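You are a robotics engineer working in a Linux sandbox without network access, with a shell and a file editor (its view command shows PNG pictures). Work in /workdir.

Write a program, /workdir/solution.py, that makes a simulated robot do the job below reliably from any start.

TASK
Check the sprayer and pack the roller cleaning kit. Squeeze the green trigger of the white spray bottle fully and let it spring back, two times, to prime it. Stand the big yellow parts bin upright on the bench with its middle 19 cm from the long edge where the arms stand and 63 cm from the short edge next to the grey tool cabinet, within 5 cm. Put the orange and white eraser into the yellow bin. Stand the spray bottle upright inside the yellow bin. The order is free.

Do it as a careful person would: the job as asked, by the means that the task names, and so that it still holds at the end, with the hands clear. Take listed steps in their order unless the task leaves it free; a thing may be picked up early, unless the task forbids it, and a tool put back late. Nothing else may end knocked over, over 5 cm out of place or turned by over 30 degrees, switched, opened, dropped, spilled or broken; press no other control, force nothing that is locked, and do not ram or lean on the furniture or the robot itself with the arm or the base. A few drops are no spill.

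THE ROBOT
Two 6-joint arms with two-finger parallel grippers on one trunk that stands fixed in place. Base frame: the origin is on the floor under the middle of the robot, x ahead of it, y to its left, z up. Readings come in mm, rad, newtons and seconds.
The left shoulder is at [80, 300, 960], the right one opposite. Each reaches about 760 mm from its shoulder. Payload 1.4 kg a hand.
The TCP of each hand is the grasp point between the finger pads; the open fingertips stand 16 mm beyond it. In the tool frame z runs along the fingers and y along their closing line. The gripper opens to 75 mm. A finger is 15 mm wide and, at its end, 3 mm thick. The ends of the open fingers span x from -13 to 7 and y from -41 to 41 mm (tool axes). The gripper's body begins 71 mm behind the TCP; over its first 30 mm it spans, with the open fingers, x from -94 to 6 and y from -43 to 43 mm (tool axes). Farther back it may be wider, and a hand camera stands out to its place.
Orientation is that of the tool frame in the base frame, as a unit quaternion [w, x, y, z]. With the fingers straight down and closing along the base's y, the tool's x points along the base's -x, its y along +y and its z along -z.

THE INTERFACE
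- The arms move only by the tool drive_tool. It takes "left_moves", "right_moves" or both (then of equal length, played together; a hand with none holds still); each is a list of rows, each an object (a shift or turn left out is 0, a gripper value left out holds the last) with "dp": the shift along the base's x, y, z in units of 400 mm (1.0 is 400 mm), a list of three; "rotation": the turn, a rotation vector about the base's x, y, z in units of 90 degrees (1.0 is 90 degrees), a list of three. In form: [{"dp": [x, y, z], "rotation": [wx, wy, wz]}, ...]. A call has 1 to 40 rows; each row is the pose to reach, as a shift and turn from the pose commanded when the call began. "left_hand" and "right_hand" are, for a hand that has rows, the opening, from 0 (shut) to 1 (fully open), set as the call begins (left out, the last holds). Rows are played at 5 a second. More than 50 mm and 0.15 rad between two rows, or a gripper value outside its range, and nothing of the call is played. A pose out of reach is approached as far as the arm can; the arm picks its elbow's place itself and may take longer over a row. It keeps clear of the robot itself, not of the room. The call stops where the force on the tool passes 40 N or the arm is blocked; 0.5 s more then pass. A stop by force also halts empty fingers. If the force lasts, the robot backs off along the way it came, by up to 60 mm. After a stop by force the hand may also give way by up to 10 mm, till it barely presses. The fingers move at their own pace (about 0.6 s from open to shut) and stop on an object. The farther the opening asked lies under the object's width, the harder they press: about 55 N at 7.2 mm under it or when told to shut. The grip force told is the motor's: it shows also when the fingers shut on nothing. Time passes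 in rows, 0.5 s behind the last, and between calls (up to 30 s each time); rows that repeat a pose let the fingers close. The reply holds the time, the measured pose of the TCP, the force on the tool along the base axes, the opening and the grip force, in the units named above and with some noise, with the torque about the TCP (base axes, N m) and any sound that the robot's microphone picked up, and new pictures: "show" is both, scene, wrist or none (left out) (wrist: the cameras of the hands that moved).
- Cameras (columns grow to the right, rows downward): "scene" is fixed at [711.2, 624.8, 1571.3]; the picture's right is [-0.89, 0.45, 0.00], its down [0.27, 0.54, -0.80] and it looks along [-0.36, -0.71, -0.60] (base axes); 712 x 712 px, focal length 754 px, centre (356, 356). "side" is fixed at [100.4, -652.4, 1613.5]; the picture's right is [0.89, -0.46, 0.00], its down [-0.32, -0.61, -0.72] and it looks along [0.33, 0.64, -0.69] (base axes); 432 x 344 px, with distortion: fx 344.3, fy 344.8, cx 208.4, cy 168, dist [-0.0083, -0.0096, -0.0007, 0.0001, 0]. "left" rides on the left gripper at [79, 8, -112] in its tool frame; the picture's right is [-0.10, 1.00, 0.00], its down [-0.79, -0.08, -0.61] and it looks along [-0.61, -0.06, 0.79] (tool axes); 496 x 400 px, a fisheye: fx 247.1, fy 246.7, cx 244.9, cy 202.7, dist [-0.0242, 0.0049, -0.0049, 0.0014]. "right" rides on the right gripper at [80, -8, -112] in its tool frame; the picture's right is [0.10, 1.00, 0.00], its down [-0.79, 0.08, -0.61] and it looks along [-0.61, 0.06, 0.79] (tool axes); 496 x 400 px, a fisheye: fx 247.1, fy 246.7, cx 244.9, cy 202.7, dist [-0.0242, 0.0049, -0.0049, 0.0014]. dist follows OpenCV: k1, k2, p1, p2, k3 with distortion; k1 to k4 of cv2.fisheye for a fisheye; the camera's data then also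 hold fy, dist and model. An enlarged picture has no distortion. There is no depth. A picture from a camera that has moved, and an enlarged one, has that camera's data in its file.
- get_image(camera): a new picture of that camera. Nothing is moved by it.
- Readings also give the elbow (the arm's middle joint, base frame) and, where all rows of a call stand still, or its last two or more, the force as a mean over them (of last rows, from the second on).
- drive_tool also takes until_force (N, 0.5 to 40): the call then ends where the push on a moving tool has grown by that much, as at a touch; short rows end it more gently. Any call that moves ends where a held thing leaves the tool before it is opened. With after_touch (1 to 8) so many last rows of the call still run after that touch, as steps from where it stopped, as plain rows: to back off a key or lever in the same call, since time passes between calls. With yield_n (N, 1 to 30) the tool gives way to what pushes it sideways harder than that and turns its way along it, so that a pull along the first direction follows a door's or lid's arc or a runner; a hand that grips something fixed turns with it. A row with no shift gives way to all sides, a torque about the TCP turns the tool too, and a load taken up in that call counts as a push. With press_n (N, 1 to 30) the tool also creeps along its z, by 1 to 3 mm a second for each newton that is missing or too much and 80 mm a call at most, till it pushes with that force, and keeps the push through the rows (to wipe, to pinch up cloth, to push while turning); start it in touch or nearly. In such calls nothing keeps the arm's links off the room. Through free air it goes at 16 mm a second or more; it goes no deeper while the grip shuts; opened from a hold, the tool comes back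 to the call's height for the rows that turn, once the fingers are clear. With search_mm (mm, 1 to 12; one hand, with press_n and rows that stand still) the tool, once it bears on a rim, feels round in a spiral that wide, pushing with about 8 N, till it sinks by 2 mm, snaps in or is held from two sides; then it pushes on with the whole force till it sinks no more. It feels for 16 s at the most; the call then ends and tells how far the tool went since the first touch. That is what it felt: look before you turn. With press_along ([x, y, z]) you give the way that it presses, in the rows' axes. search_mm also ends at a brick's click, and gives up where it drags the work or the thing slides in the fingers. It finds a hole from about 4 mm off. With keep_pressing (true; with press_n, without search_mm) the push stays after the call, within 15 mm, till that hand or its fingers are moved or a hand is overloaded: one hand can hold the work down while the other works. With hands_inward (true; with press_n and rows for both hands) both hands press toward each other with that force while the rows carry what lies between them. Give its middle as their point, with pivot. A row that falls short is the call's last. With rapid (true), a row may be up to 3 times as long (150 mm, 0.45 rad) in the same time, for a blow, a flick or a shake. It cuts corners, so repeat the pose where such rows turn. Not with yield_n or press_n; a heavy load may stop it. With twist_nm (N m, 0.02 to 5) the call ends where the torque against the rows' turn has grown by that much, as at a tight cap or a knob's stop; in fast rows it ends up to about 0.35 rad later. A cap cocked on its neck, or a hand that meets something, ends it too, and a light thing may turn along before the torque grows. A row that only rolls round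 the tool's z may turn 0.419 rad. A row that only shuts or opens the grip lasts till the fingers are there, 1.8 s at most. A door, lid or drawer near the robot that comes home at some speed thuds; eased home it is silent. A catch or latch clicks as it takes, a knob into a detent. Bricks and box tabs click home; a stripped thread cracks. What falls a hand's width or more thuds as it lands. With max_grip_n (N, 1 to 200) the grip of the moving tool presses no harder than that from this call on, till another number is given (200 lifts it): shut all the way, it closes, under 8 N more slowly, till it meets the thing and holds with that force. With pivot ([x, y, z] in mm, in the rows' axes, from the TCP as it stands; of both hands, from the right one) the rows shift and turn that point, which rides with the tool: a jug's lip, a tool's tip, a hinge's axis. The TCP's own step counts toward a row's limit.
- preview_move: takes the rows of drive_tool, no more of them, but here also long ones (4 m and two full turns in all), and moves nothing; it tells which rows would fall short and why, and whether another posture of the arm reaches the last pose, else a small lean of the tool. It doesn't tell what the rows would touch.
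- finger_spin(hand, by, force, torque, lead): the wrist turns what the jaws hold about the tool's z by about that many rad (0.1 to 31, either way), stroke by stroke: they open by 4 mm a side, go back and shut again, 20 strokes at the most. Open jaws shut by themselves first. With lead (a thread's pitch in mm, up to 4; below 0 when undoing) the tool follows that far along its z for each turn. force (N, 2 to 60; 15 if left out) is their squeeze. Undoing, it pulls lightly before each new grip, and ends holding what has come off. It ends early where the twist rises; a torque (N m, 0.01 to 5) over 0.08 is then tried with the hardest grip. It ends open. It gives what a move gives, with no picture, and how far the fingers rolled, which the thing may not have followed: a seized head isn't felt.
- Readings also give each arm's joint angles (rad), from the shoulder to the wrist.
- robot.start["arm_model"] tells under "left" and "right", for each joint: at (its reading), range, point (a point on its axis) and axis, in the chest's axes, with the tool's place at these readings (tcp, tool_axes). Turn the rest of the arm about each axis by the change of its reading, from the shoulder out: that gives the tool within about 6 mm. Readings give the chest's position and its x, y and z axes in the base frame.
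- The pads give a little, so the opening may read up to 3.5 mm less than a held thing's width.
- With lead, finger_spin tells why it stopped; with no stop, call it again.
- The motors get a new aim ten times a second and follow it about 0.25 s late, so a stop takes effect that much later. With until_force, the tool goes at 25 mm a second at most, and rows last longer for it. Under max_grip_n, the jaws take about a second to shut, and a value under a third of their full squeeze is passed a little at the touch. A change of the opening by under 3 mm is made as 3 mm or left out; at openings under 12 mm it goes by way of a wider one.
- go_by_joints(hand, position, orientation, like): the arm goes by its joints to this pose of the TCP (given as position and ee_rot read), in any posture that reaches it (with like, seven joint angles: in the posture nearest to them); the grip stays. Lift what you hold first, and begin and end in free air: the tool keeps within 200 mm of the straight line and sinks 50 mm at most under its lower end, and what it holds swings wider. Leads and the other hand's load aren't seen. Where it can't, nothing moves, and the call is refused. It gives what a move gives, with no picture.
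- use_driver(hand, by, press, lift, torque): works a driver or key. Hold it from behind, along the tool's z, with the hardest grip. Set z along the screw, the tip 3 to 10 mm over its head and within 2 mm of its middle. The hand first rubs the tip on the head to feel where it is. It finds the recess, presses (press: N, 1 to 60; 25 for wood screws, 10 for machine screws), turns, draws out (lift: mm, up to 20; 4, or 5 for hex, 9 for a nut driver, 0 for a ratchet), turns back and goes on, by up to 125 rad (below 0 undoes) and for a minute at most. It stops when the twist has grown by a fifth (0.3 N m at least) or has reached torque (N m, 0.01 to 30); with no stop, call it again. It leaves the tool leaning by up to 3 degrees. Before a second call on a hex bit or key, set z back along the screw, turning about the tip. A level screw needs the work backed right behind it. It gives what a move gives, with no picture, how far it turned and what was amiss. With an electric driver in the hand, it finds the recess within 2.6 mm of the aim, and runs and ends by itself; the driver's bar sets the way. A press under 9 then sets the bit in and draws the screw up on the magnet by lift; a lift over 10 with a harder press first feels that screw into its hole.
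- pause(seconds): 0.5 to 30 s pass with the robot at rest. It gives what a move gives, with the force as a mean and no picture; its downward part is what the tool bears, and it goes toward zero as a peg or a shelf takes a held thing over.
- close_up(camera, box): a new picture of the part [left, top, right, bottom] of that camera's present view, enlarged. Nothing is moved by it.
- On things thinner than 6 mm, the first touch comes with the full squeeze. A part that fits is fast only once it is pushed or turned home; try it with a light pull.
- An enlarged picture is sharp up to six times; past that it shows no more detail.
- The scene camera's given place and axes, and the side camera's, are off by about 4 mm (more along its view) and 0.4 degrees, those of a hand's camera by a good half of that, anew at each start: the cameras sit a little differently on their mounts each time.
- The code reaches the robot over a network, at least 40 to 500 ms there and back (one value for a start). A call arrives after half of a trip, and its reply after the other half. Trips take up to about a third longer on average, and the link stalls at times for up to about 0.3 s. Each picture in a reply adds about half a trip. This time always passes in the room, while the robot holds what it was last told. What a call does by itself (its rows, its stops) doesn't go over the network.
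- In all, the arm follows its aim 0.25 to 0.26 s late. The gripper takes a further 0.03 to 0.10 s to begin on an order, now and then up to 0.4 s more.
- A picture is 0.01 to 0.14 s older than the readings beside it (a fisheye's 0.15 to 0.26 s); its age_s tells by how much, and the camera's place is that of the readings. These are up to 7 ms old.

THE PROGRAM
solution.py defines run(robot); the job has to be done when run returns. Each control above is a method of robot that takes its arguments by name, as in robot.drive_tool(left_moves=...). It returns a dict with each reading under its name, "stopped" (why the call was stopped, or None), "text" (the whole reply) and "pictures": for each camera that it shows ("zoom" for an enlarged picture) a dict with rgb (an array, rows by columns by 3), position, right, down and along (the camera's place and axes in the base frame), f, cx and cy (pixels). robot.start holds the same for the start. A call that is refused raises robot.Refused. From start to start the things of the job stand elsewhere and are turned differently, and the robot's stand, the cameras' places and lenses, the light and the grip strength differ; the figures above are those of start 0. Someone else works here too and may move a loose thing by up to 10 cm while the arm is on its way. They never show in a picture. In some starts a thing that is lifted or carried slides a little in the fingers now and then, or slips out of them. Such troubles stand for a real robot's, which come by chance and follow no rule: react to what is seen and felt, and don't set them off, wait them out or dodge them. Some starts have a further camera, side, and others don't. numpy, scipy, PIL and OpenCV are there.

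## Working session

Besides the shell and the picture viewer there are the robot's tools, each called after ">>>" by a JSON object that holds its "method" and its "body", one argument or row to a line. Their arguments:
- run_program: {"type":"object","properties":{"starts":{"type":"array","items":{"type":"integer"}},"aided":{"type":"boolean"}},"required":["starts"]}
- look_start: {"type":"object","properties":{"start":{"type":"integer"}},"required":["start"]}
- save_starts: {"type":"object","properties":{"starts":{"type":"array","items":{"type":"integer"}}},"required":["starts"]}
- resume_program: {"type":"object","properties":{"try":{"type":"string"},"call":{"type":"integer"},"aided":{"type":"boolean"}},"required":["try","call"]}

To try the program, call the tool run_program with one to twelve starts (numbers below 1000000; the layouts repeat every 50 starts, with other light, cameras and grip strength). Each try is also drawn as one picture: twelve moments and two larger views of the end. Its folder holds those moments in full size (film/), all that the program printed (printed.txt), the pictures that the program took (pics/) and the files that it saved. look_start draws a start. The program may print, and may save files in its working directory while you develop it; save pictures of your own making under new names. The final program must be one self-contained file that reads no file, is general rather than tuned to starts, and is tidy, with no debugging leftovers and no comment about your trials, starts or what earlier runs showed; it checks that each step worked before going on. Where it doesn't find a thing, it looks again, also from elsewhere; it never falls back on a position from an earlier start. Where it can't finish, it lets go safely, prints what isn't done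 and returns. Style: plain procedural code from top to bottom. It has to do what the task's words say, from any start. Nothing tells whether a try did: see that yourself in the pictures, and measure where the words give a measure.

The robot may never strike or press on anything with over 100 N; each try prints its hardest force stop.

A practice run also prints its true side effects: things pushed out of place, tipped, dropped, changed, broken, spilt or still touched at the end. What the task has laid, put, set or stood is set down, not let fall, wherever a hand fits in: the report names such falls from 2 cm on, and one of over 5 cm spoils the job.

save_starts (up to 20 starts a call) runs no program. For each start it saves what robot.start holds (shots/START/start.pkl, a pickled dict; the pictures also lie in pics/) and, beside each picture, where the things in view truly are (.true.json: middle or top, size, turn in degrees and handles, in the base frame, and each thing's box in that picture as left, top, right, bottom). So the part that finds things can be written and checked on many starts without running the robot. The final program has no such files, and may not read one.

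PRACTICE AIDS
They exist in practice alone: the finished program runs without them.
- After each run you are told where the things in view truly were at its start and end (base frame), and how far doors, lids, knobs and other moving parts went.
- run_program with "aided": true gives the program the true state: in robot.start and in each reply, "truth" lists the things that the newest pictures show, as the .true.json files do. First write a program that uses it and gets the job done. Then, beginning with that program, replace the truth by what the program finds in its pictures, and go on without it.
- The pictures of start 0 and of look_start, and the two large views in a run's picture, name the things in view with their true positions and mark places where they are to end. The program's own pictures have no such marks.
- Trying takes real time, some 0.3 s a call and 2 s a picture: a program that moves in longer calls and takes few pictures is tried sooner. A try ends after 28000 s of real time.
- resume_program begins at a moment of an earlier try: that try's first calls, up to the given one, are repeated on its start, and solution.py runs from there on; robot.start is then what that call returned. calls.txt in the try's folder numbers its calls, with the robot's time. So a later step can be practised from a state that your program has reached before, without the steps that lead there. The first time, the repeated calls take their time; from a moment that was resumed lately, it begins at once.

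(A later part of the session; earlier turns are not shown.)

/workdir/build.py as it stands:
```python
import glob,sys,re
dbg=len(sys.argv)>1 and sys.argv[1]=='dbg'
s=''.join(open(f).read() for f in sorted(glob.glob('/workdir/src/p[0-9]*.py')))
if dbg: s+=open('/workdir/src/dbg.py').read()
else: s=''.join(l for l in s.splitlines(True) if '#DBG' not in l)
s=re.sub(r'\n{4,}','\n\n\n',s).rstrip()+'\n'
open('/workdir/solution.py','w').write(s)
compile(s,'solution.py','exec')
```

>>> {"method": "run_program", "body": {
  "starts": [2031,2002,2007,2014,2019,2023,2029,2034,2043,2048]
}}

```text
start 2031: the program ran to its end; ended at 287 s after 153 calls; force stops 0; side effects: none; picture: runs/035_start2031/film.png
truly, at the start (base frame, mm): cleaner spray trigger middle [593.0, 142.0, 1085.0], turned to -0.0 degrees (shut 0.0, open 20.0); parts bin middle [480.0, -220.0, 922.0], turned -90.0 degrees; workbench front strip top [460.0, 200.0, 860.0], turned -90.0 degrees; eraser middle [468.0, 209.0, 866.0], turned 52.0 degrees; cleaner spray middle [577.0, 175.0, 995.0], turned 116.0 degrees; small hex key middle [641.0, -181.0, 861.0], turned -75.0 degrees; blue disc right wing middle [645.0, -151.0, 861.0], turned to -0.0 degrees (shut 0.0, open 50.0); blue scoring disc middle [651.0, -118.0, 861.0], turned -50.0 degrees; blue disc right tip middle [669.0, -160.0, 861.0], turned to -0.0 degrees (shut 0.0, open 50.0); yellow disc left tip middle [630.0, -384.0, 861.0], turned to -0.0 degrees (shut 0.0, open 50.0); yellow disc left wing middle [626.0, -409.0, 861.0], turned to -0.0 degrees (shut 0.0, open 50.0); yellow disc right tip middle [655.0, -375.0, 861.0], turned to -0.0 degrees (shut 0.0, open 50.0); blue disc left tip middle [689.0, -144.0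, 861.0], turned to -0.0 degrees (shut 0.0, open 50.0); tommy bar middle [695.0, -270.0, 863.0], turned 8.0 degrees; blue disc left wing middle [685.0, -119.0, 861.0], turned to -0.0 degrees (shut 0.0, open 50.0); light test card middle [635.0, 530.0, 860.0], its own corners [[608.0, 573.0, 860.0], [614.0, 483.0, 860.0], [662.0, 487.0, 860.0], [656.0, 577.0, 860.0]], 100% lying open
truly, at the end (base frame, mm): cleaner spray trigger middle [574.0, -90.0, 1089.0], turned to -0.0 degrees (shut 0.0, open 20.0); parts bin middle [520.0, -37.0, 922.0], turned -130.0 degrees; workbench front strip top [460.0, 200.0, 860.0], turned -90.0 degrees; eraser middle [475.0, 3.0, 870.0], turned -39.0 degrees; cleaner spray middle [541.0, -74.0, 999.0], turned 155.0 degrees; small hex key middle [641.0, -181.0, 861.0], turned -75.0 degrees; blue disc right wing middle [645.0, -151.0, 861.0], turned to -0.0 degrees (shut 0.0, open 50.0); yellow disc left tip middle [630.0, -384.0, 861.0], turned to -0.0 degrees (shut 0.0, open 50.0); blue scoring disc middle [651.0, -118.0, 861.0], turned -50.0 degrees; yellow disc left wing middle [626.0, -409.0, 861.0], turned to -0.0 degrees (shut 0.0, open 50.0); blue disc right tip middle [669.0, -160.0, 861.0], turned to -0.0 degrees (shut 0.0, open 50.0)
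truly, parts that move: cleaner spray trigger turns from 0 (shut) to 20 (open) degrees: -0 at the start, -0 to 20 on the way, -0 at the end; blue disc right wing turns from 0 (shut) to 50 (open) degrees: -0 at the start, -0 to -0 on the way, -0 at the end; blue disc right tip turns from 0 (shut) to 50 (open) degrees: -0 at the start, -0 to -0 on the way, -0 at the end; yellow disc left tip turns from 0 (shut) to 50 (open) degrees: -0 at the start, -0 to -0 on the way, -0 at the end; yellow disc left wing turns from 0 (shut) to 50 (open) degrees: -0 at the start, -0 to -0 on the way, -0 at the end; yellow disc right tip turns from 0 (shut) to 50 (open) degrees: -0 at the start, -0 to -0 on the way, -0 at the end; blue disc left tip turns from 0 (shut) to 50 (open) degrees: -0 at the start, -0 to -0 on the way, -0 at the end; blue disc left wing turns from 0 (shut) to 50 (open) degrees: -0 at the start, -0 to -0 on the way, -0 at the end
Trouble: the bin is not where it was seen.
Trouble: the sprayer is not where it was seen.
Done: the sprayer is primed and stands, with the eraser, in the bin at its place.

start 2002: the program ran to its end; ended at 238 s after 140 calls; force stops 0; side effects: none; picture: runs/035_start2002/film.png
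truly, at the start (base frame, mm): cleaner spray trigger middle [573.0, 231.0, 1085.0], turned to -0.0 degrees (shut 0.0, open 20.0); parts bin middle [475.0, -340.0, 922.0], turned -178.0 degrees; workbench front strip top [510.0, 100.0, 860.0], turned -90.0 degrees; eraser middle [460.0, 48.0, 866.0], turned -55.0 degrees; cleaner spray middle [610.0, 236.0, 995.0], turned 8.0 degrees; light test card middle [685.0, 430.0, 860.0], its own corners [[658.0, 473.0, 860.0], [664.0, 383.0, 860.0], [712.0, 387.0, 860.0], [706.0, 477.0, 860.0]], 100% lying open; medium test card middle [685.0, 540.0, 860.0], its own corners [[666.0, 587.0, 860.0], [656.0, 498.0, 860.0], [704.0, 493.0, 860.0], [714.0, 582.0, 860.0]], 100% lying open; small hex key middle [691.0, -281.0, 861.0], turned -75.0 degrees; blue disc right wing middle [695.0, -251.0, 861.0], turned to -0.0 degrees (shut 0.0, open 50.0); blue scoring disc middle [701.0, -218.0, 861.0], turned -50.0 degrees; blue disc right tip middle [719.0, -260.0, 861.0], turned to -0.0 degrees (shut 0.0, open 50.0); blue disc left wing middle [735.0, -219.0, 861.0], turned to -0.0 degrees (shut 0.0, open 50.0); blue disc left tip middle [739.0, -244.0, 861.0], turned to -0.0 degrees (shut 0.0, open 50.0); bone folder middle [774.0, 525.0, 863.0], turned -78.0 degrees; yellow disc left tip middle [680.0, -484.0, 861.0], turned to -0.0 degrees (shut 0.0, open 50.0)
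truly, at the end (base frame, mm): cleaner spray trigger middle [563.0, -108.0, 1089.0], turned to -0.0 degrees (shut 0.0, open 20.0); parts bin middle [562.0, -102.0, 922.0], turned -131.0 degrees; workbench front strip top [510.0, 100.0, 860.0], turned -90.0 degrees; eraser middle [516.0, -60.0, 870.0], turned -41.0 degrees; cleaner spray middle [590.0, -132.0, 999.0], turned -41.0 degrees; small hex key middle [691.0, -281.0, 861.0], turned -75.0 degrees
truly, parts that move: cleaner spray trigger turns from 0 (shut) to 20 (open) degrees: -0 at the start, -0 to 20 on the way, -0 at the end; blue disc right wing turns from 0 (shut) to 50 (open) degrees: -0 at the start, -0 to -0 on the way, -0 at the end; blue disc right tip turns from 0 (shut) to 50 (open) degrees: -0 at the start, -0 to -0 on the way, -0 at the end; blue disc left wing turns from 0 (shut) to 50 (open) degrees: -0 at the start, -0 to -0 on the way, -0 at the end; blue disc left tip turns from 0 (shut) to 50 (open) degrees: -0 at the start, -0 to -0 on the way, -0 at the end; yellow disc left tip turns from 0 (shut) to 50 (open) degrees: -0 at the start, -0 to -0 on the way, -0 at the end; yellow disc left wing turns from 0 (shut) to 50 (open) degrees: -0 at the start, -0 to -0 on the way, -0 at the end; yellow disc right tip turns from 0 (shut) to 50 (open) degrees: -0 at the start, -0 to -0 on the way, -0 at the end
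Done: the sprayer is primed and stands, with the eraser, in the bin at its place.

start 2007: the program ran to its end; ended at 267 s after 144 calls; force stops 0; side effects: none; picture: runs/035_start2007/film.png
truly, at the start (base frame, mm): cleaner spray trigger middle [491.0, 239.0, 1085.0], turned to -0.0 degrees (shut 0.0, open 20.0); parts bin middle [530.0, -270.0, 922.0], turned -90.0 degrees; workbench front strip top [510.0, 150.0, 860.0], turned -90.0 degrees; eraser middle [481.0, 117.0, 866.0], turned -13.0 degrees; cleaner spray middle [525.0, 254.0, 995.0], turned 24.0 degrees; small hex key middle [691.0, -231.0, 861.0], turned -75.0 degrees; yellow disc left tip middle [680.0, -434.0, 861.0], turned to -0.0 degrees (shut 0.0, open 50.0); yellow disc left wing middle [676.0, -459.0, 861.0], turned to -0.0 degrees (shut 0.0, open 50.0); blue disc right wing middle [695.0, -201.0, 861.0], turned to -0.0 degrees (shut 0.0, open 50.0); blue scoring disc middle [701.0, -168.0, 861.0], turned -50.0 degrees; yellow disc right tip middle [705.0, -425.0, 861.0], turned to -0.0 degrees (shut 0.0, open 50.0); light test card middle [685.0, 480.0, 860.0], its own corners [[658.0, 523.0, 860.0], [664.0, 433.0, 860.0], [712.0, 437.0, 860.0], [706.0, 527.0, 860.0]], 100% lying open; blue disc right tip middle [719.0, -210.0, 861.0], turned to -0.0 degrees (shut 0.0, open 50.0); yellow scoring disc middle [707.0, -470.0, 861.0], turned 110.0 degrees; tommy bar middle [745.0, -320.0, 863.0], turned 8.0 degrees; yellow disc right wing middle [724.0, -441.0, 861.0], turned to -0.0 degrees (shut 0.0, open 50.0)
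truly, at the end (base frame, mm): cleaner spray trigger middle [579.0, -71.0, 1089.0], turned to -0.0 degrees (shut 0.0, open 20.0); parts bin middle [571.0, -72.0, 922.0], turned -126.0 degrees; workbench front strip top [510.0, 150.0, 860.0], turned -90.0 degrees; eraser middle [517.0, -35.0, 870.0], turned -35.0 degrees; cleaner spray middle [608.0, -92.0, 999.0], turned -37.0 degrees
truly, parts that move: cleaner spray trigger turns from 0 (shut) to 20 (open) degrees: -0 at the start, -0 to 20 on the way, -0 at the end; yellow disc left tip turns from 0 (shut) to 50 (open) degrees: -0 at the start, -0 to -0 on the way, -0 at the end; yellow disc left wing turns from 0 (shut) to 50 (open) degrees: -0 at the start, -0 to -0 on the way, -0 at the end; blue disc right wing turns from 0 (shut) to 50 (open) degrees: -0 at the start, -0 to -0 on the way, -0 at the end; yellow disc right tip turns from 0 (shut) to 50 (open) degrees: -0 at the start, -0 to -0 on the way, -0 at the end; blue disc right tip turns from 0 (shut) to 50 (open) degrees: -0 at the start, -0 to -0 on the way, -0 at the end; yellow disc right wing turns from 0 (shut) to 50 (open) degrees: -0 at the start, -0 to -0 on the way, -0 at the end; blue disc left tip turns from 0 (shut) to 50 (open) degrees: -0 at the start, -0 to -0 on the way, -0 at the end
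Done: the sprayer is primed and stands, with the eraser, in the bin at its place.

start 2014: the program ran to its end; ended at 276 s after 157 calls; force stops 0; side effects: none; picture: runs/035_start2014/film.png
truly, at the start (base frame, mm): cleaner spray trigger middle [593.0, 95.0, 1085.0], turned to -0.0 degrees (shut 0.0, open 20.0); parts bin middle [530.0, -270.0, 922.0], turned -90.0 degrees; workbench front strip top [510.0, 150.0, 860.0], turned -90.0 degrees; eraser middle [404.0, 253.0, 866.0], turned -56.0 degrees; cleaner spray middle [624.0, 115.0, 995.0], turned 32.0 degrees; small hex key middle [691.0, -231.0, 861.0], turned -75.0 degrees; yellow disc left tip middle [680.0, -434.0, 861.0], turned to -0.0 degrees (shut 0.0, open 50.0); blue disc right wing middle [695.0, -201.0, 861.0], turned to -0.0 degrees (shut 0.0, open 50.0); yellow disc left wing middle [676.0, -459.0, 861.0], turned to -0.0 degrees (shut 0.0, open 50.0); light test card middle [685.0, 480.0, 860.0], its own corners [[658.0, 523.0, 860.0], [664.0, 433.0, 860.0], [712.0, 437.0, 860.0], [706.0, 527.0, 860.0]], 100% lying open; blue scoring disc middle [701.0, -168.0, 861.0], turned -50.0 degrees; yellow disc right tip middle [705.0, -425.0, 861.0], turned to -0.0 degrees (shut 0.0, open 50.0); blue disc right tip middle [719.0, -210.0, 861.0], turned to -0.0 degrees (shut 0.0, open 50.0); yellow scoring disc middle [707.0, -470.0, 861.0], turned 110.0 degrees; tommy bar middle [745.0, -320.0, 863.0], turned 8.0 degrees; yellow disc right wing middle [724.0, -441.0, 861.0], turned to -0.0 degrees (shut 0.0, open 50.0)
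truly, at the end (base frame, mm): cleaner spray trigger middle [574.0, -80.0, 1089.0], turned to -0.0 degrees (shut 0.0, open 20.0); parts bin middle [571.0, -60.0, 922.0], turned -125.0 degrees; workbench front strip top [510.0, 150.0, 860.0], turned -90.0 degrees; eraser middle [519.0, -24.0, 870.0], turned -36.0 degrees; cleaner spray middle [603.0, -103.0, 999.0], turned -38.0 degrees
truly, parts that move: cleaner spray trigger turns from 0 (shut) to 20 (open) degrees: -0 at the start, -0 to 20 on the way, -0 at the end; yellow disc left tip turns from 0 (shut) to 50 (open) degrees: -0 at the start, -0 to -0 on the way, -0 at the end; blue disc right wing turns from 0 (shut) to 50 (open) degrees: -0 at the start, -0 to -0 on the way, -0 at the end; yellow disc left wing turns from 0 (shut) to 50 (open) degrees: -0 at the start, -0 to -0 on the way, -0 at the end; yellow disc right tip turns from 0 (shut) to 50 (open) degrees: -0 at the start, -0 to -0 on the way, -0 at the end; blue disc right tip turns from 0 (shut) to 50 (open) degrees: -0 at the start, -0 to -0 on the way, -0 at the end; yellow disc right wing turns from 0 (shut) to 50 (open) degrees: -0 at the start, -0 to -0 on the way, -0 at the end; blue disc left tip turns from 0 (shut) to 50 (open) degrees: -0 at the start, -0 to -0 on the way, -0 at the end
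Trouble: the eraser is not where it was seen.
Done: the sprayer is primed and stands, with the eraser, in the bin at its place.

start 2019: the program ran to its end; ended at 289 s after 175 calls; force stops 0; side effects: none; picture: runs/035_start2019/film.png
truly, at the start (base frame, mm): cleaner spray trigger middle [535.0, 331.0, 1085.0], turned to -0.0 degrees (shut 0.0, open 20.0); parts bin middle [530.0, -243.0, 922.0], turned 0.0 degrees; workbench front strip top [460.0, 200.0, 860.0], turned -90.0 degrees; eraser middle [382.0, 279.0, 866.0], turned 138.0 degrees; cleaner spray middle [500.0, 319.0, 995.0], turned -161.0 degrees; yellow disc left tip middle [630.0, -384.0, 861.0], turned to -0.0 degrees (shut 0.0, open 50.0); yellow disc left wing middle [626.0, -409.0, 861.0], turned to -0.0 degrees (shut 0.0, open 50.0); small hex key middle [641.0, -181.0, 861.0], turned -75.0 degrees; yellow disc right tip middle [655.0, -375.0, 861.0], turned to -0.0 degrees (shut 0.0, open 50.0); blue disc right wing middle [645.0, -151.0, 861.0], turned to -0.0 degrees (shut 0.0, open 50.0); yellow scoring disc middle [657.0, -420.0, 861.0], turned 110.0 degrees; yellow disc right wing middle [674.0, -391.0, 861.0], turned to -0.0 degrees (shut 0.0, open 50.0); blue disc right tip middle [669.0, -160.0, 861.0], turned to -0.0 degrees (shut 0.0, open 50.0); blue scoring disc middle [651.0, -118.0, 861.0], turned -50.0 degrees; tommy bar middle [695.0, -270.0, 863.0], turned 8.0 degrees; light test card middle [635.0, 530.0, 860.0], its own corners [[608.0, 573.0, 860.0], [614.0, 483.0, 860.0], [662.0, 487.0, 860.0], [656.0, 577.0, 860.0]], 100% lying open
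truly, at the end (base frame, mm): cleaner spray trigger middle [612.0, -17.0, 1089.0], turned to -0.0 degrees (shut 0.0, open 20.0); parts bin middle [530.0, -15.0, 922.0], turned -110.0 degrees; workbench front strip top [460.0, 200.0, 860.0], turned -90.0 degrees; eraser middle [475.0, 5.0, 870.0], turned 160.0 degrees; cleaner spray middle [578.0, -5.0, 999.0], turned 160.0 degrees; small hex key middle [641.0, -181.0, 861.0], turned -75.0 degrees; blue disc right wing middle [645.0, -151.0, 861.0], turned to -0.0 degrees (shut 0.0, open 50.0); yellow disc left tip middle [630.0, -384.0, 861.0], turned to -0.0 degrees (shut 0.0, open 50.0); blue scoring disc middle [651.0, -118.0, 861.0], turned -50.0 degrees; yellow disc left wing middle [626.0, -409.0, 861.0], turned to -0.0 degrees (shut 0.0, open 50.0); blue disc right tip middle [669.0, -160.0, 861.0], turned to -0.0 degrees (shut 0.0, open 50.0)
truly, parts that move: cleaner spray trigger turns from 0 (shut) to 20 (open) degrees: -0 at the start, -0 to 20 on the way, -0 at the end; yellow disc left tip turns from 0 (shut) to 50 (open) degrees: -0 at the start, -0 to -0 on the way, -0 at the end; yellow disc left wing turns from 0 (shut) to 50 (open) degrees: -0 at the start, -0 to -0 on the way, -0 at the end; yellow disc right tip turns from 0 (shut) to 50 (open) degrees: -0 at the start, -0 to -0 on the way, -0 at the end; blue disc right wing turns from 0 (shut) to 50 (open) degrees: -0 at the start, -0 to -0 on the way, -0 at the end; yellow disc right wing turns from 0 (shut) to 50 (open) degrees: -0 at the start, -0 to -0 on the way, -0 at the end; blue disc right tip turns from 0 (shut) to 50 (open) degrees: -0 at the start, -0 to -0 on the way, -0 at the end; blue disc left tip turns from 0 (shut) to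 50 (open) degrees: -0 at the start, -0 to -0 on the way, -0 at the end
Trouble: the eraser is not where it was seen.
Done: the sprayer is primed and stands, with the eraser, in the bin at its place.

start 2023: the program ran to its end; ended at 274 s after 156 calls; force stops 0; side effects: none; picture: runs/035_start2023/film.png
truly, at the start (base frame, mm): cleaner spray trigger middle [636.0, 246.0, 1085.0], turned to -0.0 degrees (shut 0.0, open 20.0); parts bin middle [493.0, -283.0, 922.0], turned 88.0 degrees; workbench front strip top [510.0, 150.0, 860.0], turned -90.0 degrees; eraser middle [561.0, 120.0, 866.0], turned 138.0 degrees; cleaner spray middle [604.0, 265.0, 995.0], turned 150.0 degrees
truly, at the end (base frame, mm): cleaner spray trigger middle [619.0, -127.0, 1089.0], turned to -0.0 degrees (shut 0.0, open 20.0); parts bin middle [563.0, -71.0, 922.0], turned -142.0 degrees; workbench front strip top [510.0, 150.0, 860.0], turned -90.0 degrees; eraser middle [525.0, -20.0, 870.0], turned 128.0 degrees; cleaner spray middle [597.0, -98.0, 999.0], turned 128.0 degrees
truly, parts that move: cleaner spray trigger turns from 0 (shut) to 20 (open) degrees: -0 at the start, -0 to 20 on the way, -0 at the end; blue disc right wing turns from 0 (shut) to 50 (open) degrees: -0 at the start, -0 to -0 on the way, -0 at the end; left anvil wheel turns from 0 (shut) to 360 (open) degrees: -0 at the start, -0 to -0 on the way, -0 at the end; plain shaft turns from 0 (shut) to 360 (open) degrees: -0 at the start, -0 to -0 on the way, -0 at the end; grooved roller turns from 0 (shut) to 360 (open) degrees: -0 at the start, -0 to -0 on the way, -0 at the end; roller sleeve slides from 0 (shut) to 55 (open) mm: 0 at the start, 0 to 0 on the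 way, 0 at the end; left feed wheel turns from 0 (shut) to 360 (open) degrees: -0 at the start, -0 to -0 on the way, -0 at the end; left wheel carriage slides from -30 (shut) to 22 (open) mm: 0 at the start, 0 to 0 on the way, 0 at the end
Done: the sprayer is primed and stands, with the eraser, in the bin at its place.

start 2029: the program ran to its end; ended at 292 s after 151 calls; force stops 0; side effects: none; picture: runs/035_start2029/film.png
truly, at the start (base frame, mm): cleaner spray trigger middle [407.0, 291.0, 1085.0], turned to -0.0 degrees (shut 0.0, open 20.0); parts bin middle [495.0, -259.0, 922.0], turned 179.0 degrees; workbench front strip top [460.0, 150.0, 860.0], turned -90.0 degrees; eraser middle [396.0, 125.0, 866.0], turned 175.0 degrees; cleaner spray middle [437.0, 270.0, 995.0], turned -35.0 degrees; light test card middle [635.0, 480.0, 860.0], its own corners [[608.0, 523.0, 860.0], [614.0, 433.0, 860.0], [662.0, 437.0, 860.0], [656.0, 527.0, 860.0]], 100% lying open; medium test card middle [635.0, 590.0, 860.0], its own corners [[616.0, 637.0, 860.0], [606.0, 548.0, 860.0], [654.0, 543.0, 860.0], [664.0, 632.0, 860.0]], 100% lying open; small hex key middle [641.0, -231.0, 861.0], turned -75.0 degrees; yellow disc left tip middle [630.0, -434.0, 861.0], turned to -0.0 degrees (shut 0.0, open 50.0); blue disc right wing middle [645.0, -201.0, 861.0], turned to -0.0 degrees (shut 0.0, open 50.0); yellow disc left wing middle [626.0, -459.0, 861.0], turned to -0.0 degrees (shut 0.0, open 50.0); blue scoring disc middle [651.0, -168.0, 861.0], turned -50.0 degrees; yellow disc right tip middle [655.0, -425.0, 861.0], turned to -0.0 degrees (shut 0.0, open 50.0); blue disc right tip middle [669.0, -210.0, 861.0], turned to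 -0.0 degrees (shut 0.0, open 50.0); bone folder middle [724.0, 575.0, 863.0], turned -78.0 degrees; heavy test card middle [635.0, 700.0, 860.0], its own corners [[609.0, 744.0, 860.0], [613.0, 654.0, 860.0], [661.0, 656.0, 860.0], [657.0, 746.0, 860.0]], 100% lying open
truly, at the end (base frame, mm): cleaner spray trigger middle [509.0, -81.0, 1089.0], turned to -0.0 degrees (shut 0.0, open 20.0); parts bin middle [519.0, -62.0, 922.0], turned -129.0 degrees; workbench front strip top [460.0, 150.0, 860.0], turned -90.0 degrees; eraser middle [472.0, -27.0, 870.0], turned 141.0 degrees; cleaner spray middle [536.0, -105.0, 999.0], turned -41.0 degrees; small hex key middle [642.0, -233.0, 861.0], turned -75.0 degrees; blue disc right wing middle [645.0, -201.0, 861.0], turned to -0.0 degrees (shut 0.0, open 50.0); blue scoring disc middle [651.0, -168.0, 861.0], turned -50.0 degrees; blue disc right tip middle [669.0, -210.0, 861.0], turned to -0.0 degrees (shut 0.0, open 50.0); yellow disc left tip middle [630.0, -434.0, 861.0], turned to -0.0 degrees (shut 0.0, open 50.0)
truly, parts that move: cleaner spray trigger turns from 0 (shut) to 20 (open) degrees: -0 at the start, -0 to 20 on the way, -0 at the end; yellow disc left tip turns from 0 (shut) to 50 (open) degrees: -0 at the start, -0 to -0 on the way, -0 at the end; blue disc right wing turns from 0 (shut) to 50 (open) degrees: -0 at the start, -0 to -0 on the way, -0 at the end; yellow disc left wing turns from 0 (shut) to 50 (open) degrees: -0 at the start, -0 to -0 on the way, -0 at the end; yellow disc right tip turns from 0 (shut) to 50 (open) degrees: -0 at the start, -0 to -0 on the way, -0 at the end; blue disc right tip turns from 0 (shut) to 50 (open) degrees: -0 at the start, -0 to -0 on the way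, -0 at the end; yellow disc right wing turns from 0 (shut) to 50 (open) degrees: -0 at the start, -0 to -0 on the way, -0 at the end; blue disc left tip turns from 0 (shut) to 50 (open) degrees: -0 at the start, -0 to -0 on the way, -0 at the end
Trouble: the right arm was stopped in row 11 (right hand): the held thing left the tool; the commanded pose is now the measured one.
Done: the sprayer is primed and stands, with the eraser, in the bin at its place.

start 2034: the program ran to its end; ended at 286 s after 155 calls; force stops 0; side effects: none; picture: runs/035_start2034/film.png
truly, at the start (base frame, mm): cleaner spray trigger middle [592.0, 253.0, 1085.0], turned to -0.0 degrees (shut 0.0, open 20.0); parts bin middle [485.0, -219.0, 922.0], turned -2.0 degrees; workbench front strip top [510.0, 200.0, 860.0], turned -90.0 degrees; eraser middle [494.0, 294.0, 866.0], turned 157.0 degrees; cleaner spray middle [600.0, 217.0, 995.0], turned -79.0 degrees; light test card middle [685.0, 530.0, 860.0], its own corners [[658.0, 573.0, 860.0], [664.0, 483.0, 860.0], [712.0, 487.0, 860.0], [706.0, 577.0, 860.0]], 100% lying open; yellow disc left tip middle [680.0, -384.0, 861.0], turned to -0.0 degrees (shut 0.0, open 50.0); yellow disc left wing middle [676.0, -409.0, 861.0], turned to -0.0 degrees (shut 0.0, open 50.0); small hex key middle [691.0, -181.0, 861.0], turned -75.0 degrees; yellow disc right tip middle [705.0, -375.0, 861.0], turned to -0.0 degrees (shut 0.0, open 50.0); blue disc right wing middle [695.0, -151.0, 861.0], turned to -0.0 degrees (shut 0.0, open 50.0); yellow scoring disc middle [707.0, -420.0, 861.0], turned 110.0 degrees; blue scoring disc middle [701.0, -118.0, 861.0], turned -50.0 degrees; blue disc right tip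 middle [719.0, -160.0, 861.0], turned to -0.0 degrees (shut 0.0, open 50.0); tommy bar middle [745.0, -270.0, 863.0], turned 8.0 degrees; medium test card middle [685.0, 640.0, 860.0], its own corners [[666.0, 687.0, 860.0], [656.0, 598.0, 860.0], [704.0, 593.0, 860.0], [714.0, 682.0, 860.0]], 100% lying open
truly, at the end (base frame, mm): cleaner spray trigger middle [560.0, -19.0, 1089.0], turned to -0.0 degrees (shut 0.0, open 20.0); parts bin middle [572.0, -10.0, 922.0], turned -118.0 degrees; workbench front strip top [510.0, 200.0, 860.0], turned -90.0 degrees; eraser middle [519.0, 19.0, 870.0], turned 152.0 degrees; cleaner spray middle [594.0, -35.0, 999.0], turned -26.0 degrees
truly, parts that move: cleaner spray trigger turns from 0 (shut) to 20 (open) degrees: -0 at the start, -0 to 20 on the way, -0 at the end; yellow disc left tip turns from 0 (shut) to 50 (open) degrees: -0 at the start, -0 to -0 on the way, -0 at the end; yellow disc left wing turns from 0 (shut) to 50 (open) degrees: -0 at the start, -0 to -0 on the way, -0 at the end; yellow disc right tip turns from 0 (shut) to 50 (open) degrees: -0 at the start, -0 to -0 on the way, -0 at the end; blue disc right wing turns from 0 (shut) to 50 (open) degrees: -0 at the start, -0 to -0 on the way, -0 at the end; blue disc right tip turns from 0 (shut) to 50 (open) degrees: -0 at the start, -0 to -0 on the way, -0 at the end; plain shaft turns from 0 (shut) to 360 (open) degrees: -0 at the start, -0 to -0 on the way, -0 at the end; grooved roller turns from 0 (shut) to 360 (open) degrees: -0 at the start, -0 to -0 on the way, -0 at the end
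Done: the sprayer is primed and stands, with the eraser, in the bin at its place.

start 2043: the program ran to its end; ended at 343 s after 195 calls; force stops 0; side effects: none; picture: runs/035_start2043/film.png
truly, at the start (base frame, mm): cleaner spray trigger middle [614.0, 247.0, 1085.0], turned to -0.0 degrees (shut 0.0, open 20.0); parts bin middle [597.0, -242.0, 922.0], turned 88.0 degrees; workbench front strip top [610.0, 150.0, 860.0], turned -90.0 degrees; eraser middle [539.0, 292.0, 866.0], turned -60.0 degrees; cleaner spray middle [630.0, 280.0, 995.0], turned 65.0 degrees; light test card middle [785.0, 480.0, 860.0], its own corners [[758.0, 523.0, 860.0], [764.0, 433.0, 860.0], [812.0, 437.0, 860.0], [806.0, 527.0, 860.0]], 100% lying open
truly, at the end (base frame, mm): cleaner spray trigger middle [667.0, -106.0, 1089.0], turned to -0.0 degrees (shut 0.0, open 20.0); parts bin middle [660.0, -86.0, 923.0], turned -111.0 degrees; workbench front strip top [610.0, 150.0, 860.0], turned -90.0 degrees; eraser middle [602.0, -63.0, 870.0], turned -20.0 degrees; cleaner spray middle [702.0, -116.0, 999.0], turned -17.0 degrees
truly, parts that move: cleaner spray trigger turns from 0 (shut) to 20 (open) degrees: -0 at the start, -0 to 20 on the way, -0 at the end; yellow disc right tip turns from 0 (shut) to 50 (open) degrees: -0 at the start, -0 to -0 on the way, -0 at the end; yellow disc left wing turns from 0 (shut) to 50 (open) degrees: -0 at the start, -0 to -0 on the way, -0 at the end; left anvil wheel turns from 0 (shut) to 360 (open) degrees: -0 at the start, -0 to -0 on the way, -0 at the end; plain shaft turns from 0 (shut) to 360 (open) degrees: -0 at the start, -0 to -0 on the way, -0 at the end; grooved roller turns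 from 0 (shut) to 360 (open) degrees: -0 at the start, -0 to -0 on the way, -0 at the end; roller sleeve slides from 0 (shut) to 55 (open) mm: 0 at the start, 0 to 0 on the way, 0 at the end; left feed wheel turns from 0 (shut) to 360 (open) degrees: -0 at the start, -0 to -0 on the way, -0 at the end
Done: the sprayer is primed and stands, with the eraser, in the bin at its place.

start 2048: the program ran to its end; ended at 300 s after 148 calls; force stops 0; side effects: none; picture: runs/035_start2048/film.png
truly, at the start (base frame, mm): cleaner spray trigger middle [619.0, 312.0, 1085.0], turned to -0.0 degrees (shut 0.0, open 20.0); parts bin middle [530.0, -270.0, 922.0], turned -90.0 degrees; workbench front strip top [510.0, 150.0, 860.0], turned -90.0 degrees; eraser middle [521.0, 213.0, 866.0], turned -42.0 degrees; cleaner spray middle [587.0, 330.0, 995.0], turned 151.0 degrees; light test card middle [685.0, 480.0, 860.0], its own corners [[658.0, 523.0, 860.0], [664.0, 433.0, 860.0], [712.0, 437.0, 860.0], [706.0, 527.0, 860.0]], 100% lying open; small hex key middle [691.0, -231.0, 861.0], turned -75.0 degrees; yellow disc left tip middle [680.0, -434.0, 861.0], turned to -0.0 degrees (shut 0.0, open 50.0); blue disc right wing middle [695.0, -201.0, 861.0], turned to -0.0 degrees (shut 0.0, open 50.0); yellow disc left wing middle [676.0, -459.0, 861.0], turned to -0.0 degrees (shut 0.0, open 50.0); medium test card middle [685.0, 590.0, 860.0], its own corners [[666.0, 637.0, 860.0], [656.0, 548.0, 860.0], [704.0, 543.0, 860.0], [714.0, 632.0, 860.0]], 100% lying open; blue scoring disc middle [701.0, -168.0, 861.0], turned -50.0 degrees; yellow disc right tip middle [705.0, -425.0, 861.0], turned to -0.0 degrees (shut 0.0, open 50.0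); blue disc right tip middle [719.0, -210.0, 861.0], turned to -0.0 degrees (shut 0.0, open 50.0); yellow scoring disc middle [707.0, -470.0, 861.0], turned 110.0 degrees; tommy bar middle [745.0, -320.0, 863.0], turned 8.0 degrees
truly, at the end (base frame, mm): cleaner spray trigger middle [639.0, -137.0, 1089.0], turned to -0.0 degrees (shut 0.0, open 20.0); parts bin middle [578.0, -81.0, 922.0], turned -127.0 degrees; workbench front strip top [510.0, 150.0, 860.0], turned -90.0 degrees; eraser middle [526.0, -40.0, 870.0], turned -37.0 degrees; cleaner spray middle [610.0, -115.0, 999.0], turned 142.0 degrees; small hex key middle [691.0, -231.0, 861.0], turned -75.0 degrees
truly, parts that move: cleaner spray trigger turns from 0 (shut) to 20 (open) degrees: -0 at the start, -0 to 20 on the way, -0 at the end; yellow disc left tip turns from 0 (shut) to 50 (open) degrees: -0 at the start, -0 to -0 on the way, -0 at the end; blue disc right wing turns from 0 (shut) to 50 (open) degrees: -0 at the start, -0 to -0 on the way, -0 at the end; yellow disc left wing turns from 0 (shut) to 50 (open) degrees: -0 at the start, -0 to -0 on the way, -0 at the end; yellow disc right tip turns from 0 (shut) to 50 (open) degrees: -0 at the start, -0 to -0 on the way, -0 at the end; blue disc right tip turns from 0 (shut) to 50 (open) degrees: -0 at the start, -0 to -0 on the way, -0 at the end; yellow disc right wing turns from 0 (shut) to 50 (open) degrees: -0 at the start, -0 to -0 on the way, -0 at the end; blue disc left tip turns from 0 (shut) to 50 (open) degrees: -0 at the start, -0 to -0 on the way, -0 at the end
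Done: the sprayer is primed and stands, with the eraser, in the bin at its place.
```

```bash
cd /workdir && ls runs/035_start2031/pics | grep png | tr '\n' ' '; echo; ls runs/035_start2031/film; cut -c1-200 runs/035_start2031/calls.txt | tail -32; cat src/dbg.py; cat summ.py | head -40
```

```text
000_left.png 000_right.png 000_scene.png 000_side.png 001_scene.png 002_side.png 003_scene.png 004_zoom.png 005_side.png 006_zoom.png 009_left.png 012_right.png 014_zoom.png 017_scene.png 019_right.png 022_scene.png 024_scene.png 025_zoom.png 026_side.png 027_zoom.png 028_scene.png 029_zoom.png 033_zoom.png 035_zoom.png 038_zoom.png 040_zoom.png 059_zoom.png 064_zoom.png 066_zoom.png 070_zoom.png 076_zoom.png 080_zoom.png 081_zoom.png 086_zoom.png 090_zoom.png 101_right.png 105_scene.png 108_right.png 111_right.png 127_right.png 130_right.png 131_right.png 133_left.png 135_left.png 145_left.png 146_zoom.png 147_right.png 151_zoom.png 153_zoom.png 156_zoom.png 158_zoom.png 167_right.png 176_zoom.png 180_right.png 181_scene.png 182_zoom.png 183_right.png 
00_0s.png
01_17s.png
02_31s.png
03_46s.png
04_64s.png
05_88s.png
06_109s.png
07_140s.png
08_160s.png
09_204s.png
10_245s.png
11_287s.png
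122 229.3 s drive_tool
123 231.3 s drive_tool
124 231.6 s close_up
125 233.6 s drive_tool
126 234.0 s close_up
127 236.3 s drive_tool
128 237.5 s drive_tool
129 237.8 s close_up
130 239.3 s drive_tool
131 239.6 s close_up
132 242.0 s drive_tool
133 243.2 s drive_tool
134 245.2 s drive_tool
135 247.6 s drive_tool
136 249.9 s drive_tool
137 251.5 s drive_tool
138 256.8 s drive_tool
139 257.2 s get_image
140 264.0 s drive_tool
141 265.9 s drive_tool
142 267.5 s drive_tool
143 270.4 s drive_tool
144 273.7 s drive_tool
145 274.9 s drive_tool
146 276.9 s drive_tool
147 277.2 s close_up
148 280.2 s drive_tool
149 283.7 s drive_tool
150 284.0 s get_image
151 284.5 s get_image
152 285.7 s close_up
153 287.1 s get_image

import pickle as _pk, time as _tm
_LOG=[]; _ST={}; _MV=[]
np.set_printoptions(precision=1,suppress=True,linewidth=250)
def note(*a):
    with open('dbg.txt','a') as f: print(*a,file=f)
def _truth(r):
    for t in r.get('truth') or []: _ST[t['name']]=t
def _slim(r): return {k:v for k,v in r.items() if k not in('pictures','truth','arm_model','text')}
def note_move(cell,hand,move):
    target=cell.pop('target',None)
    r=cell['now']; _truth(r); tool=tool_now(cell,hand)
    _MV.append(dict(hand=hand,r=_slim(r),move=move,target=target,load=cell['loads'][hand]))
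    e='' if target is None else 'err %s %s'%((tool-target)[:3,3],turn_vector(tool[:3,:3]@target[:3,:3].T))
    note('    t%.0f'%r['time_s'],hand[0],tool[:3,3].round(),e,'lead',(cell['commands'][hand]-tool)[:3,3].round(),'F',np.round(r[hand+'_contact_force']),'op',r[hand+'_opening'],r['stopped'] or '',r.get('heard') or '')
def note_picture(cell,camera,reply):
    _truth(reply); pic=list(reply['pictures'].values())[0]
    _LOG.append(dict(name=camera,gains=cell['gains'][camera],pic=pic,truth=dict(_ST),seen=[t['name'] for t in reply.get('truth') or []],r=_slim(cell['now']),mounts=dict(cell['mounts']),fits=[],loads=dict(cell['loads'])))
_N={'bin':'parts bin','sprayer':'cleaner spray','eraser':'eraser'}
def _ts(name):
    t=_ST.get(_N[name])
    return 'T %s y%s t%s z%s'%([int(c) for c in t['centre'][:2]],t.get('yaw'),t.get('tilt'),t.get('foot_top_z')[0]) if t else ''
def note_fit(cell,name,view,pose,score):
    _LOG[-1]['fits'].append((name,pose,score))
    if pose is None: note('  #%d'%(len(_LOG)-1),_LOG[-1]['name'],name,'none',_ts(name)); return
    u=pose if view['tool'] is None else levelled(pose,view['tool'][:3,3])
    note('  #%d'%(len(_LOG)-1),_LOG[-1]['name'],name,u[:3,3],'y%.0f'%heading(pose[:3,0]),'lean',pose[:2,2]*57.3,'s %.2f'%score,_ts(name))
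def note_look(cell):
    if not _ST: return
    look(cell,'right'); note('  #%d'%(len(_LOG)-1),'look',*[n+' '+_ts(n) for n in _N])
def note_rest(cell,hand,rest):
    if not _ST: return
    look(cell,hand); note('  #%d'%(len(_LOG)-1),'REST',(tool_now(cell,hand)-rest)[:3,3],_ts(cell['holds'][hand]['name']))
def _inbin():
    if 'eraser' not in _ST or 'parts bin' not in _ST: return ''
    b,e=_ST['parts bin'],_ST['eraser']
    return 'T %s'%(turn(UP*(90-b['yaw']))@(np.array(e['centre'])-b['centre']))[:2]
def note_keep(): pass
def note_seat(cell,grip):
    tool=tool_now(cell,'left'); e=tool@np.linalg.inv(grip)
    view=look_closely(cell,'left',apply(e,SPRAYER['middle']),1.9*SPRAYER['radius'])
    p,s=fit_near(view,SPRAYER,e,5,8); _LOG[-1]['fits'].append(('sprayer',p,s))
    rel=np.linalg.inv(e)@p
    note('  #%d'%(len(_LOG)-1),'SEAT s %.2f'%s,apply(rel,[0,0,212])-[0,0,212],turn_vector(rel[:3,:3]),'grip',grip[:2,2].round(),_ts('sprayer'))
def note_end():
    _pk.dump(_LOG,open('log.pkl','wb')); _pk.dump(_MV,open('moves.pkl','wb'))
NOFIXED=False
def note_begin(cell):
    if NOFIXED: cell["fixed cameras"]=[]
_run=run
def run(robot):
    try: _run(robot)
    finally: note_end()
import sys,re,glob
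for d in sys.argv[1:]:
    L=open(d+'/dbg.txt').read().splitlines()
    print('==',d,open(d+'/printed.txt').read().strip().replace('\n',' | ')[-400:])
    for l in L:
        if re.search(r'TROUBLE|OUT OF|SEAT|bin score|REST|bin plan|in bin frame|free spot|GOAL|stopped|thud|blocked',l): print('  ',l.strip()[:170])
    print('  ',L[-1].strip()[:200])
```

View /workdir/runs/035_start2031/film.png

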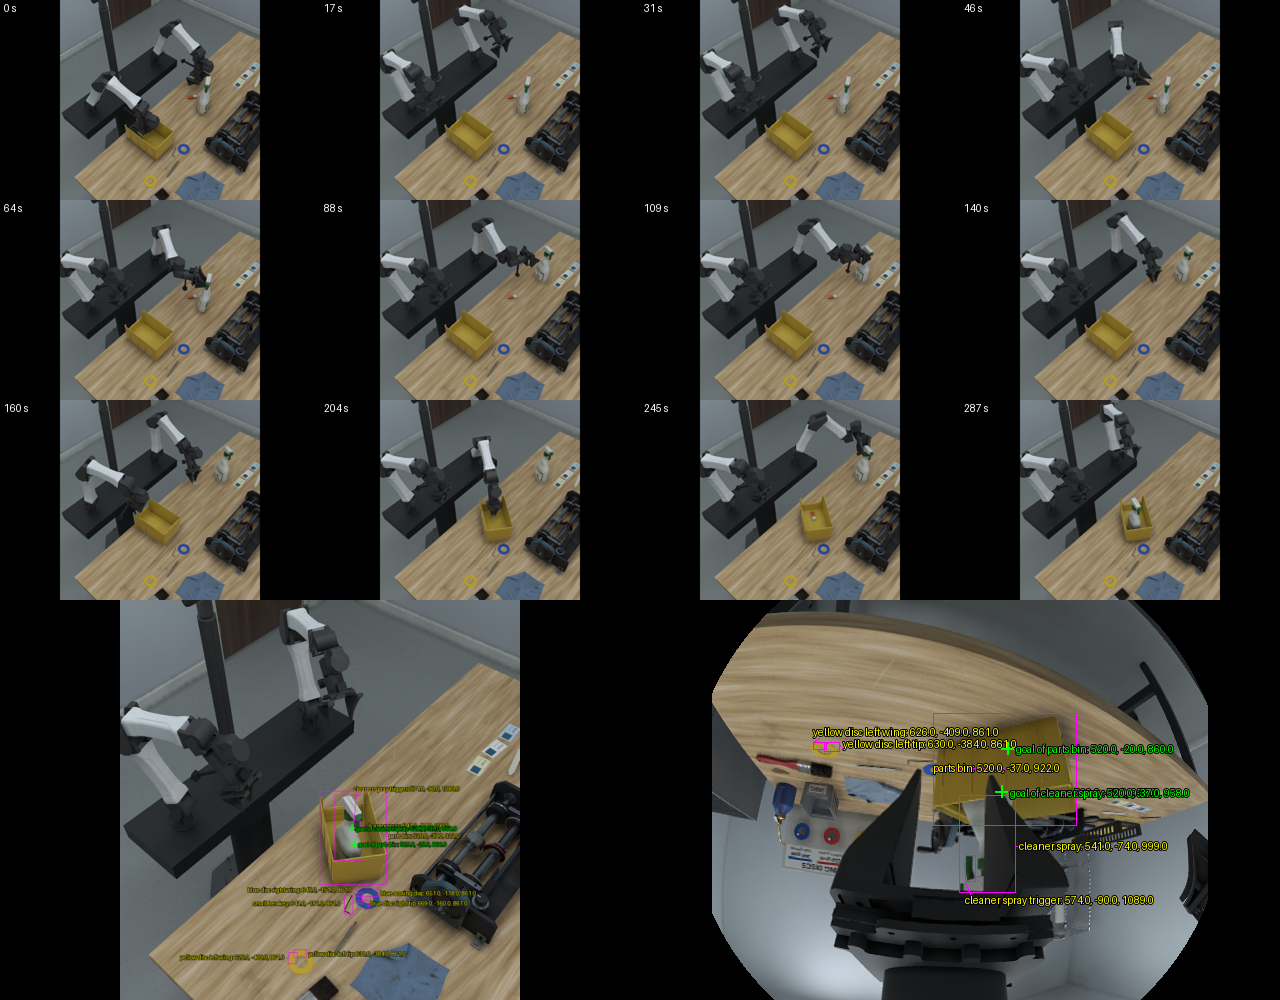

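```bash
cd /workdir && python3 build.py dbg && wc -l solution.py
```

```text
1724 solution.py
```

>>> {"method": "run_program", "body": {
  "starts": [2031],
  "aided": true
}}

```text
start 2031: the program ran to its end; ended at 279 s after 158 calls; force stops 0; side effects: none; picture: runs/036_start2031/film.png
truly, at the start (base frame, mm): cleaner spray trigger middle [593.0, 142.0, 1085.0], turned to -0.0 degrees (shut 0.0, open 20.0); parts bin middle [480.0, -220.0, 922.0], turned -90.0 degrees; workbench front strip top [460.0, 200.0, 860.0], turned -90.0 degrees; eraser middle [468.0, 209.0, 866.0], turned 52.0 degrees; cleaner spray middle [577.0, 175.0, 995.0], turned 116.0 degrees; small hex key middle [641.0, -181.0, 861.0], turned -75.0 degrees; blue disc right wing middle [645.0, -151.0, 861.0], turned to -0.0 degrees (shut 0.0, open 50.0); blue scoring disc middle [651.0, -118.0, 861.0], turned -50.0 degrees; blue disc right tip middle [669.0, -160.0, 861.0], turned to -0.0 degrees (shut 0.0, open 50.0); yellow disc left tip middle [630.0, -384.0, 861.0], turned to -0.0 degrees (shut 0.0, open 50.0); yellow disc left wing middle [626.0, -409.0, 861.0], turned to -0.0 degrees (shut 0.0, open 50.0); yellow disc right tip middle [655.0, -375.0, 861.0], turned to -0.0 degrees (shut 0.0, open 50.0); blue disc left tip middle [689.0, -144.0, 861.0], turned to -0.0 degrees (shut 0.0, open 50.0); tommy bar middle [695.0, -270.0, 863.0], turned 8.0 degrees; blue disc left wing middle [685.0, -119.0, 861.0], turned to -0.0 degrees (shut 0.0, open 50.0); light test card middle [635.0, 530.0, 860.0], its own corners [[608.0, 573.0, 860.0], [614.0, 483.0, 860.0], [662.0, 487.0, 860.0], [656.0, 577.0, 860.0]], 100% lying open
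truly, at the end (base frame, mm): cleaner spray trigger middle [583.0, -88.0, 1089.0], turned to -0.0 degrees (shut 0.0, open 20.0); parts bin middle [523.0, -37.0, 922.0], turned -129.0 degrees; workbench front strip top [460.0, 200.0, 860.0], turned -90.0 degrees; eraser middle [478.0, 4.0, 870.0], turned -39.0 degrees; cleaner spray middle [549.0, -73.0, 999.0], turned 156.0 degrees; small hex key middle [641.0, -181.0, 861.0], turned -75.0 degrees; blue disc right wing middle [645.0, -151.0, 861.0], turned to -0.0 degrees (shut 0.0, open 50.0); yellow disc left tip middle [630.0, -384.0, 861.0], turned to -0.0 degrees (shut 0.0, open 50.0); blue scoring disc middle [651.0, -118.0, 861.0], turned -50.0 degrees; yellow disc left wing middle [626.0, -409.0, 861.0], turned to -0.0 degrees (shut 0.0, open 50.0); blue disc right tip middle [669.0, -160.0, 861.0], turned to -0.0 degrees (shut 0.0, open 50.0)
truly, parts that move: cleaner spray trigger turns from 0 (shut) to 20 (open) degrees: -0 at the start, -0 to 20 on the way, -0 at the end; blue disc right wing turns from 0 (shut) to 50 (open) degrees: -0 at the start, -0 to -0 on the way, -0 at the end; blue disc right tip turns from 0 (shut) to 50 (open) degrees: -0 at the start, -0 to -0 on the way, -0 at the end; yellow disc left tip turns from 0 (shut) to 50 (open) degrees: -0 at the start, -0 to -0 on the way, -0 at the end; yellow disc left wing turns from 0 (shut) to 50 (open) degrees: -0 at the start, -0 to -0 on the way, -0 at the end; yellow disc right tip turns from 0 (shut) to 50 (open) degrees: -0 at the start, -0 to -0 on the way, -0 at the end; blue disc left tip turns from 0 (shut) to 50 (open) degrees: -0 at the start, -0 to -0 on the way, -0 at the end; blue disc left wing turns from 0 (shut) to 50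 (open) degrees: -0 at the start, -0 to -0 on the way, -0 at the end
Trouble: the sprayer is not where it was seen.
Done: the sprayer is primed and stands, with the eraser, in the bin at its place.
```

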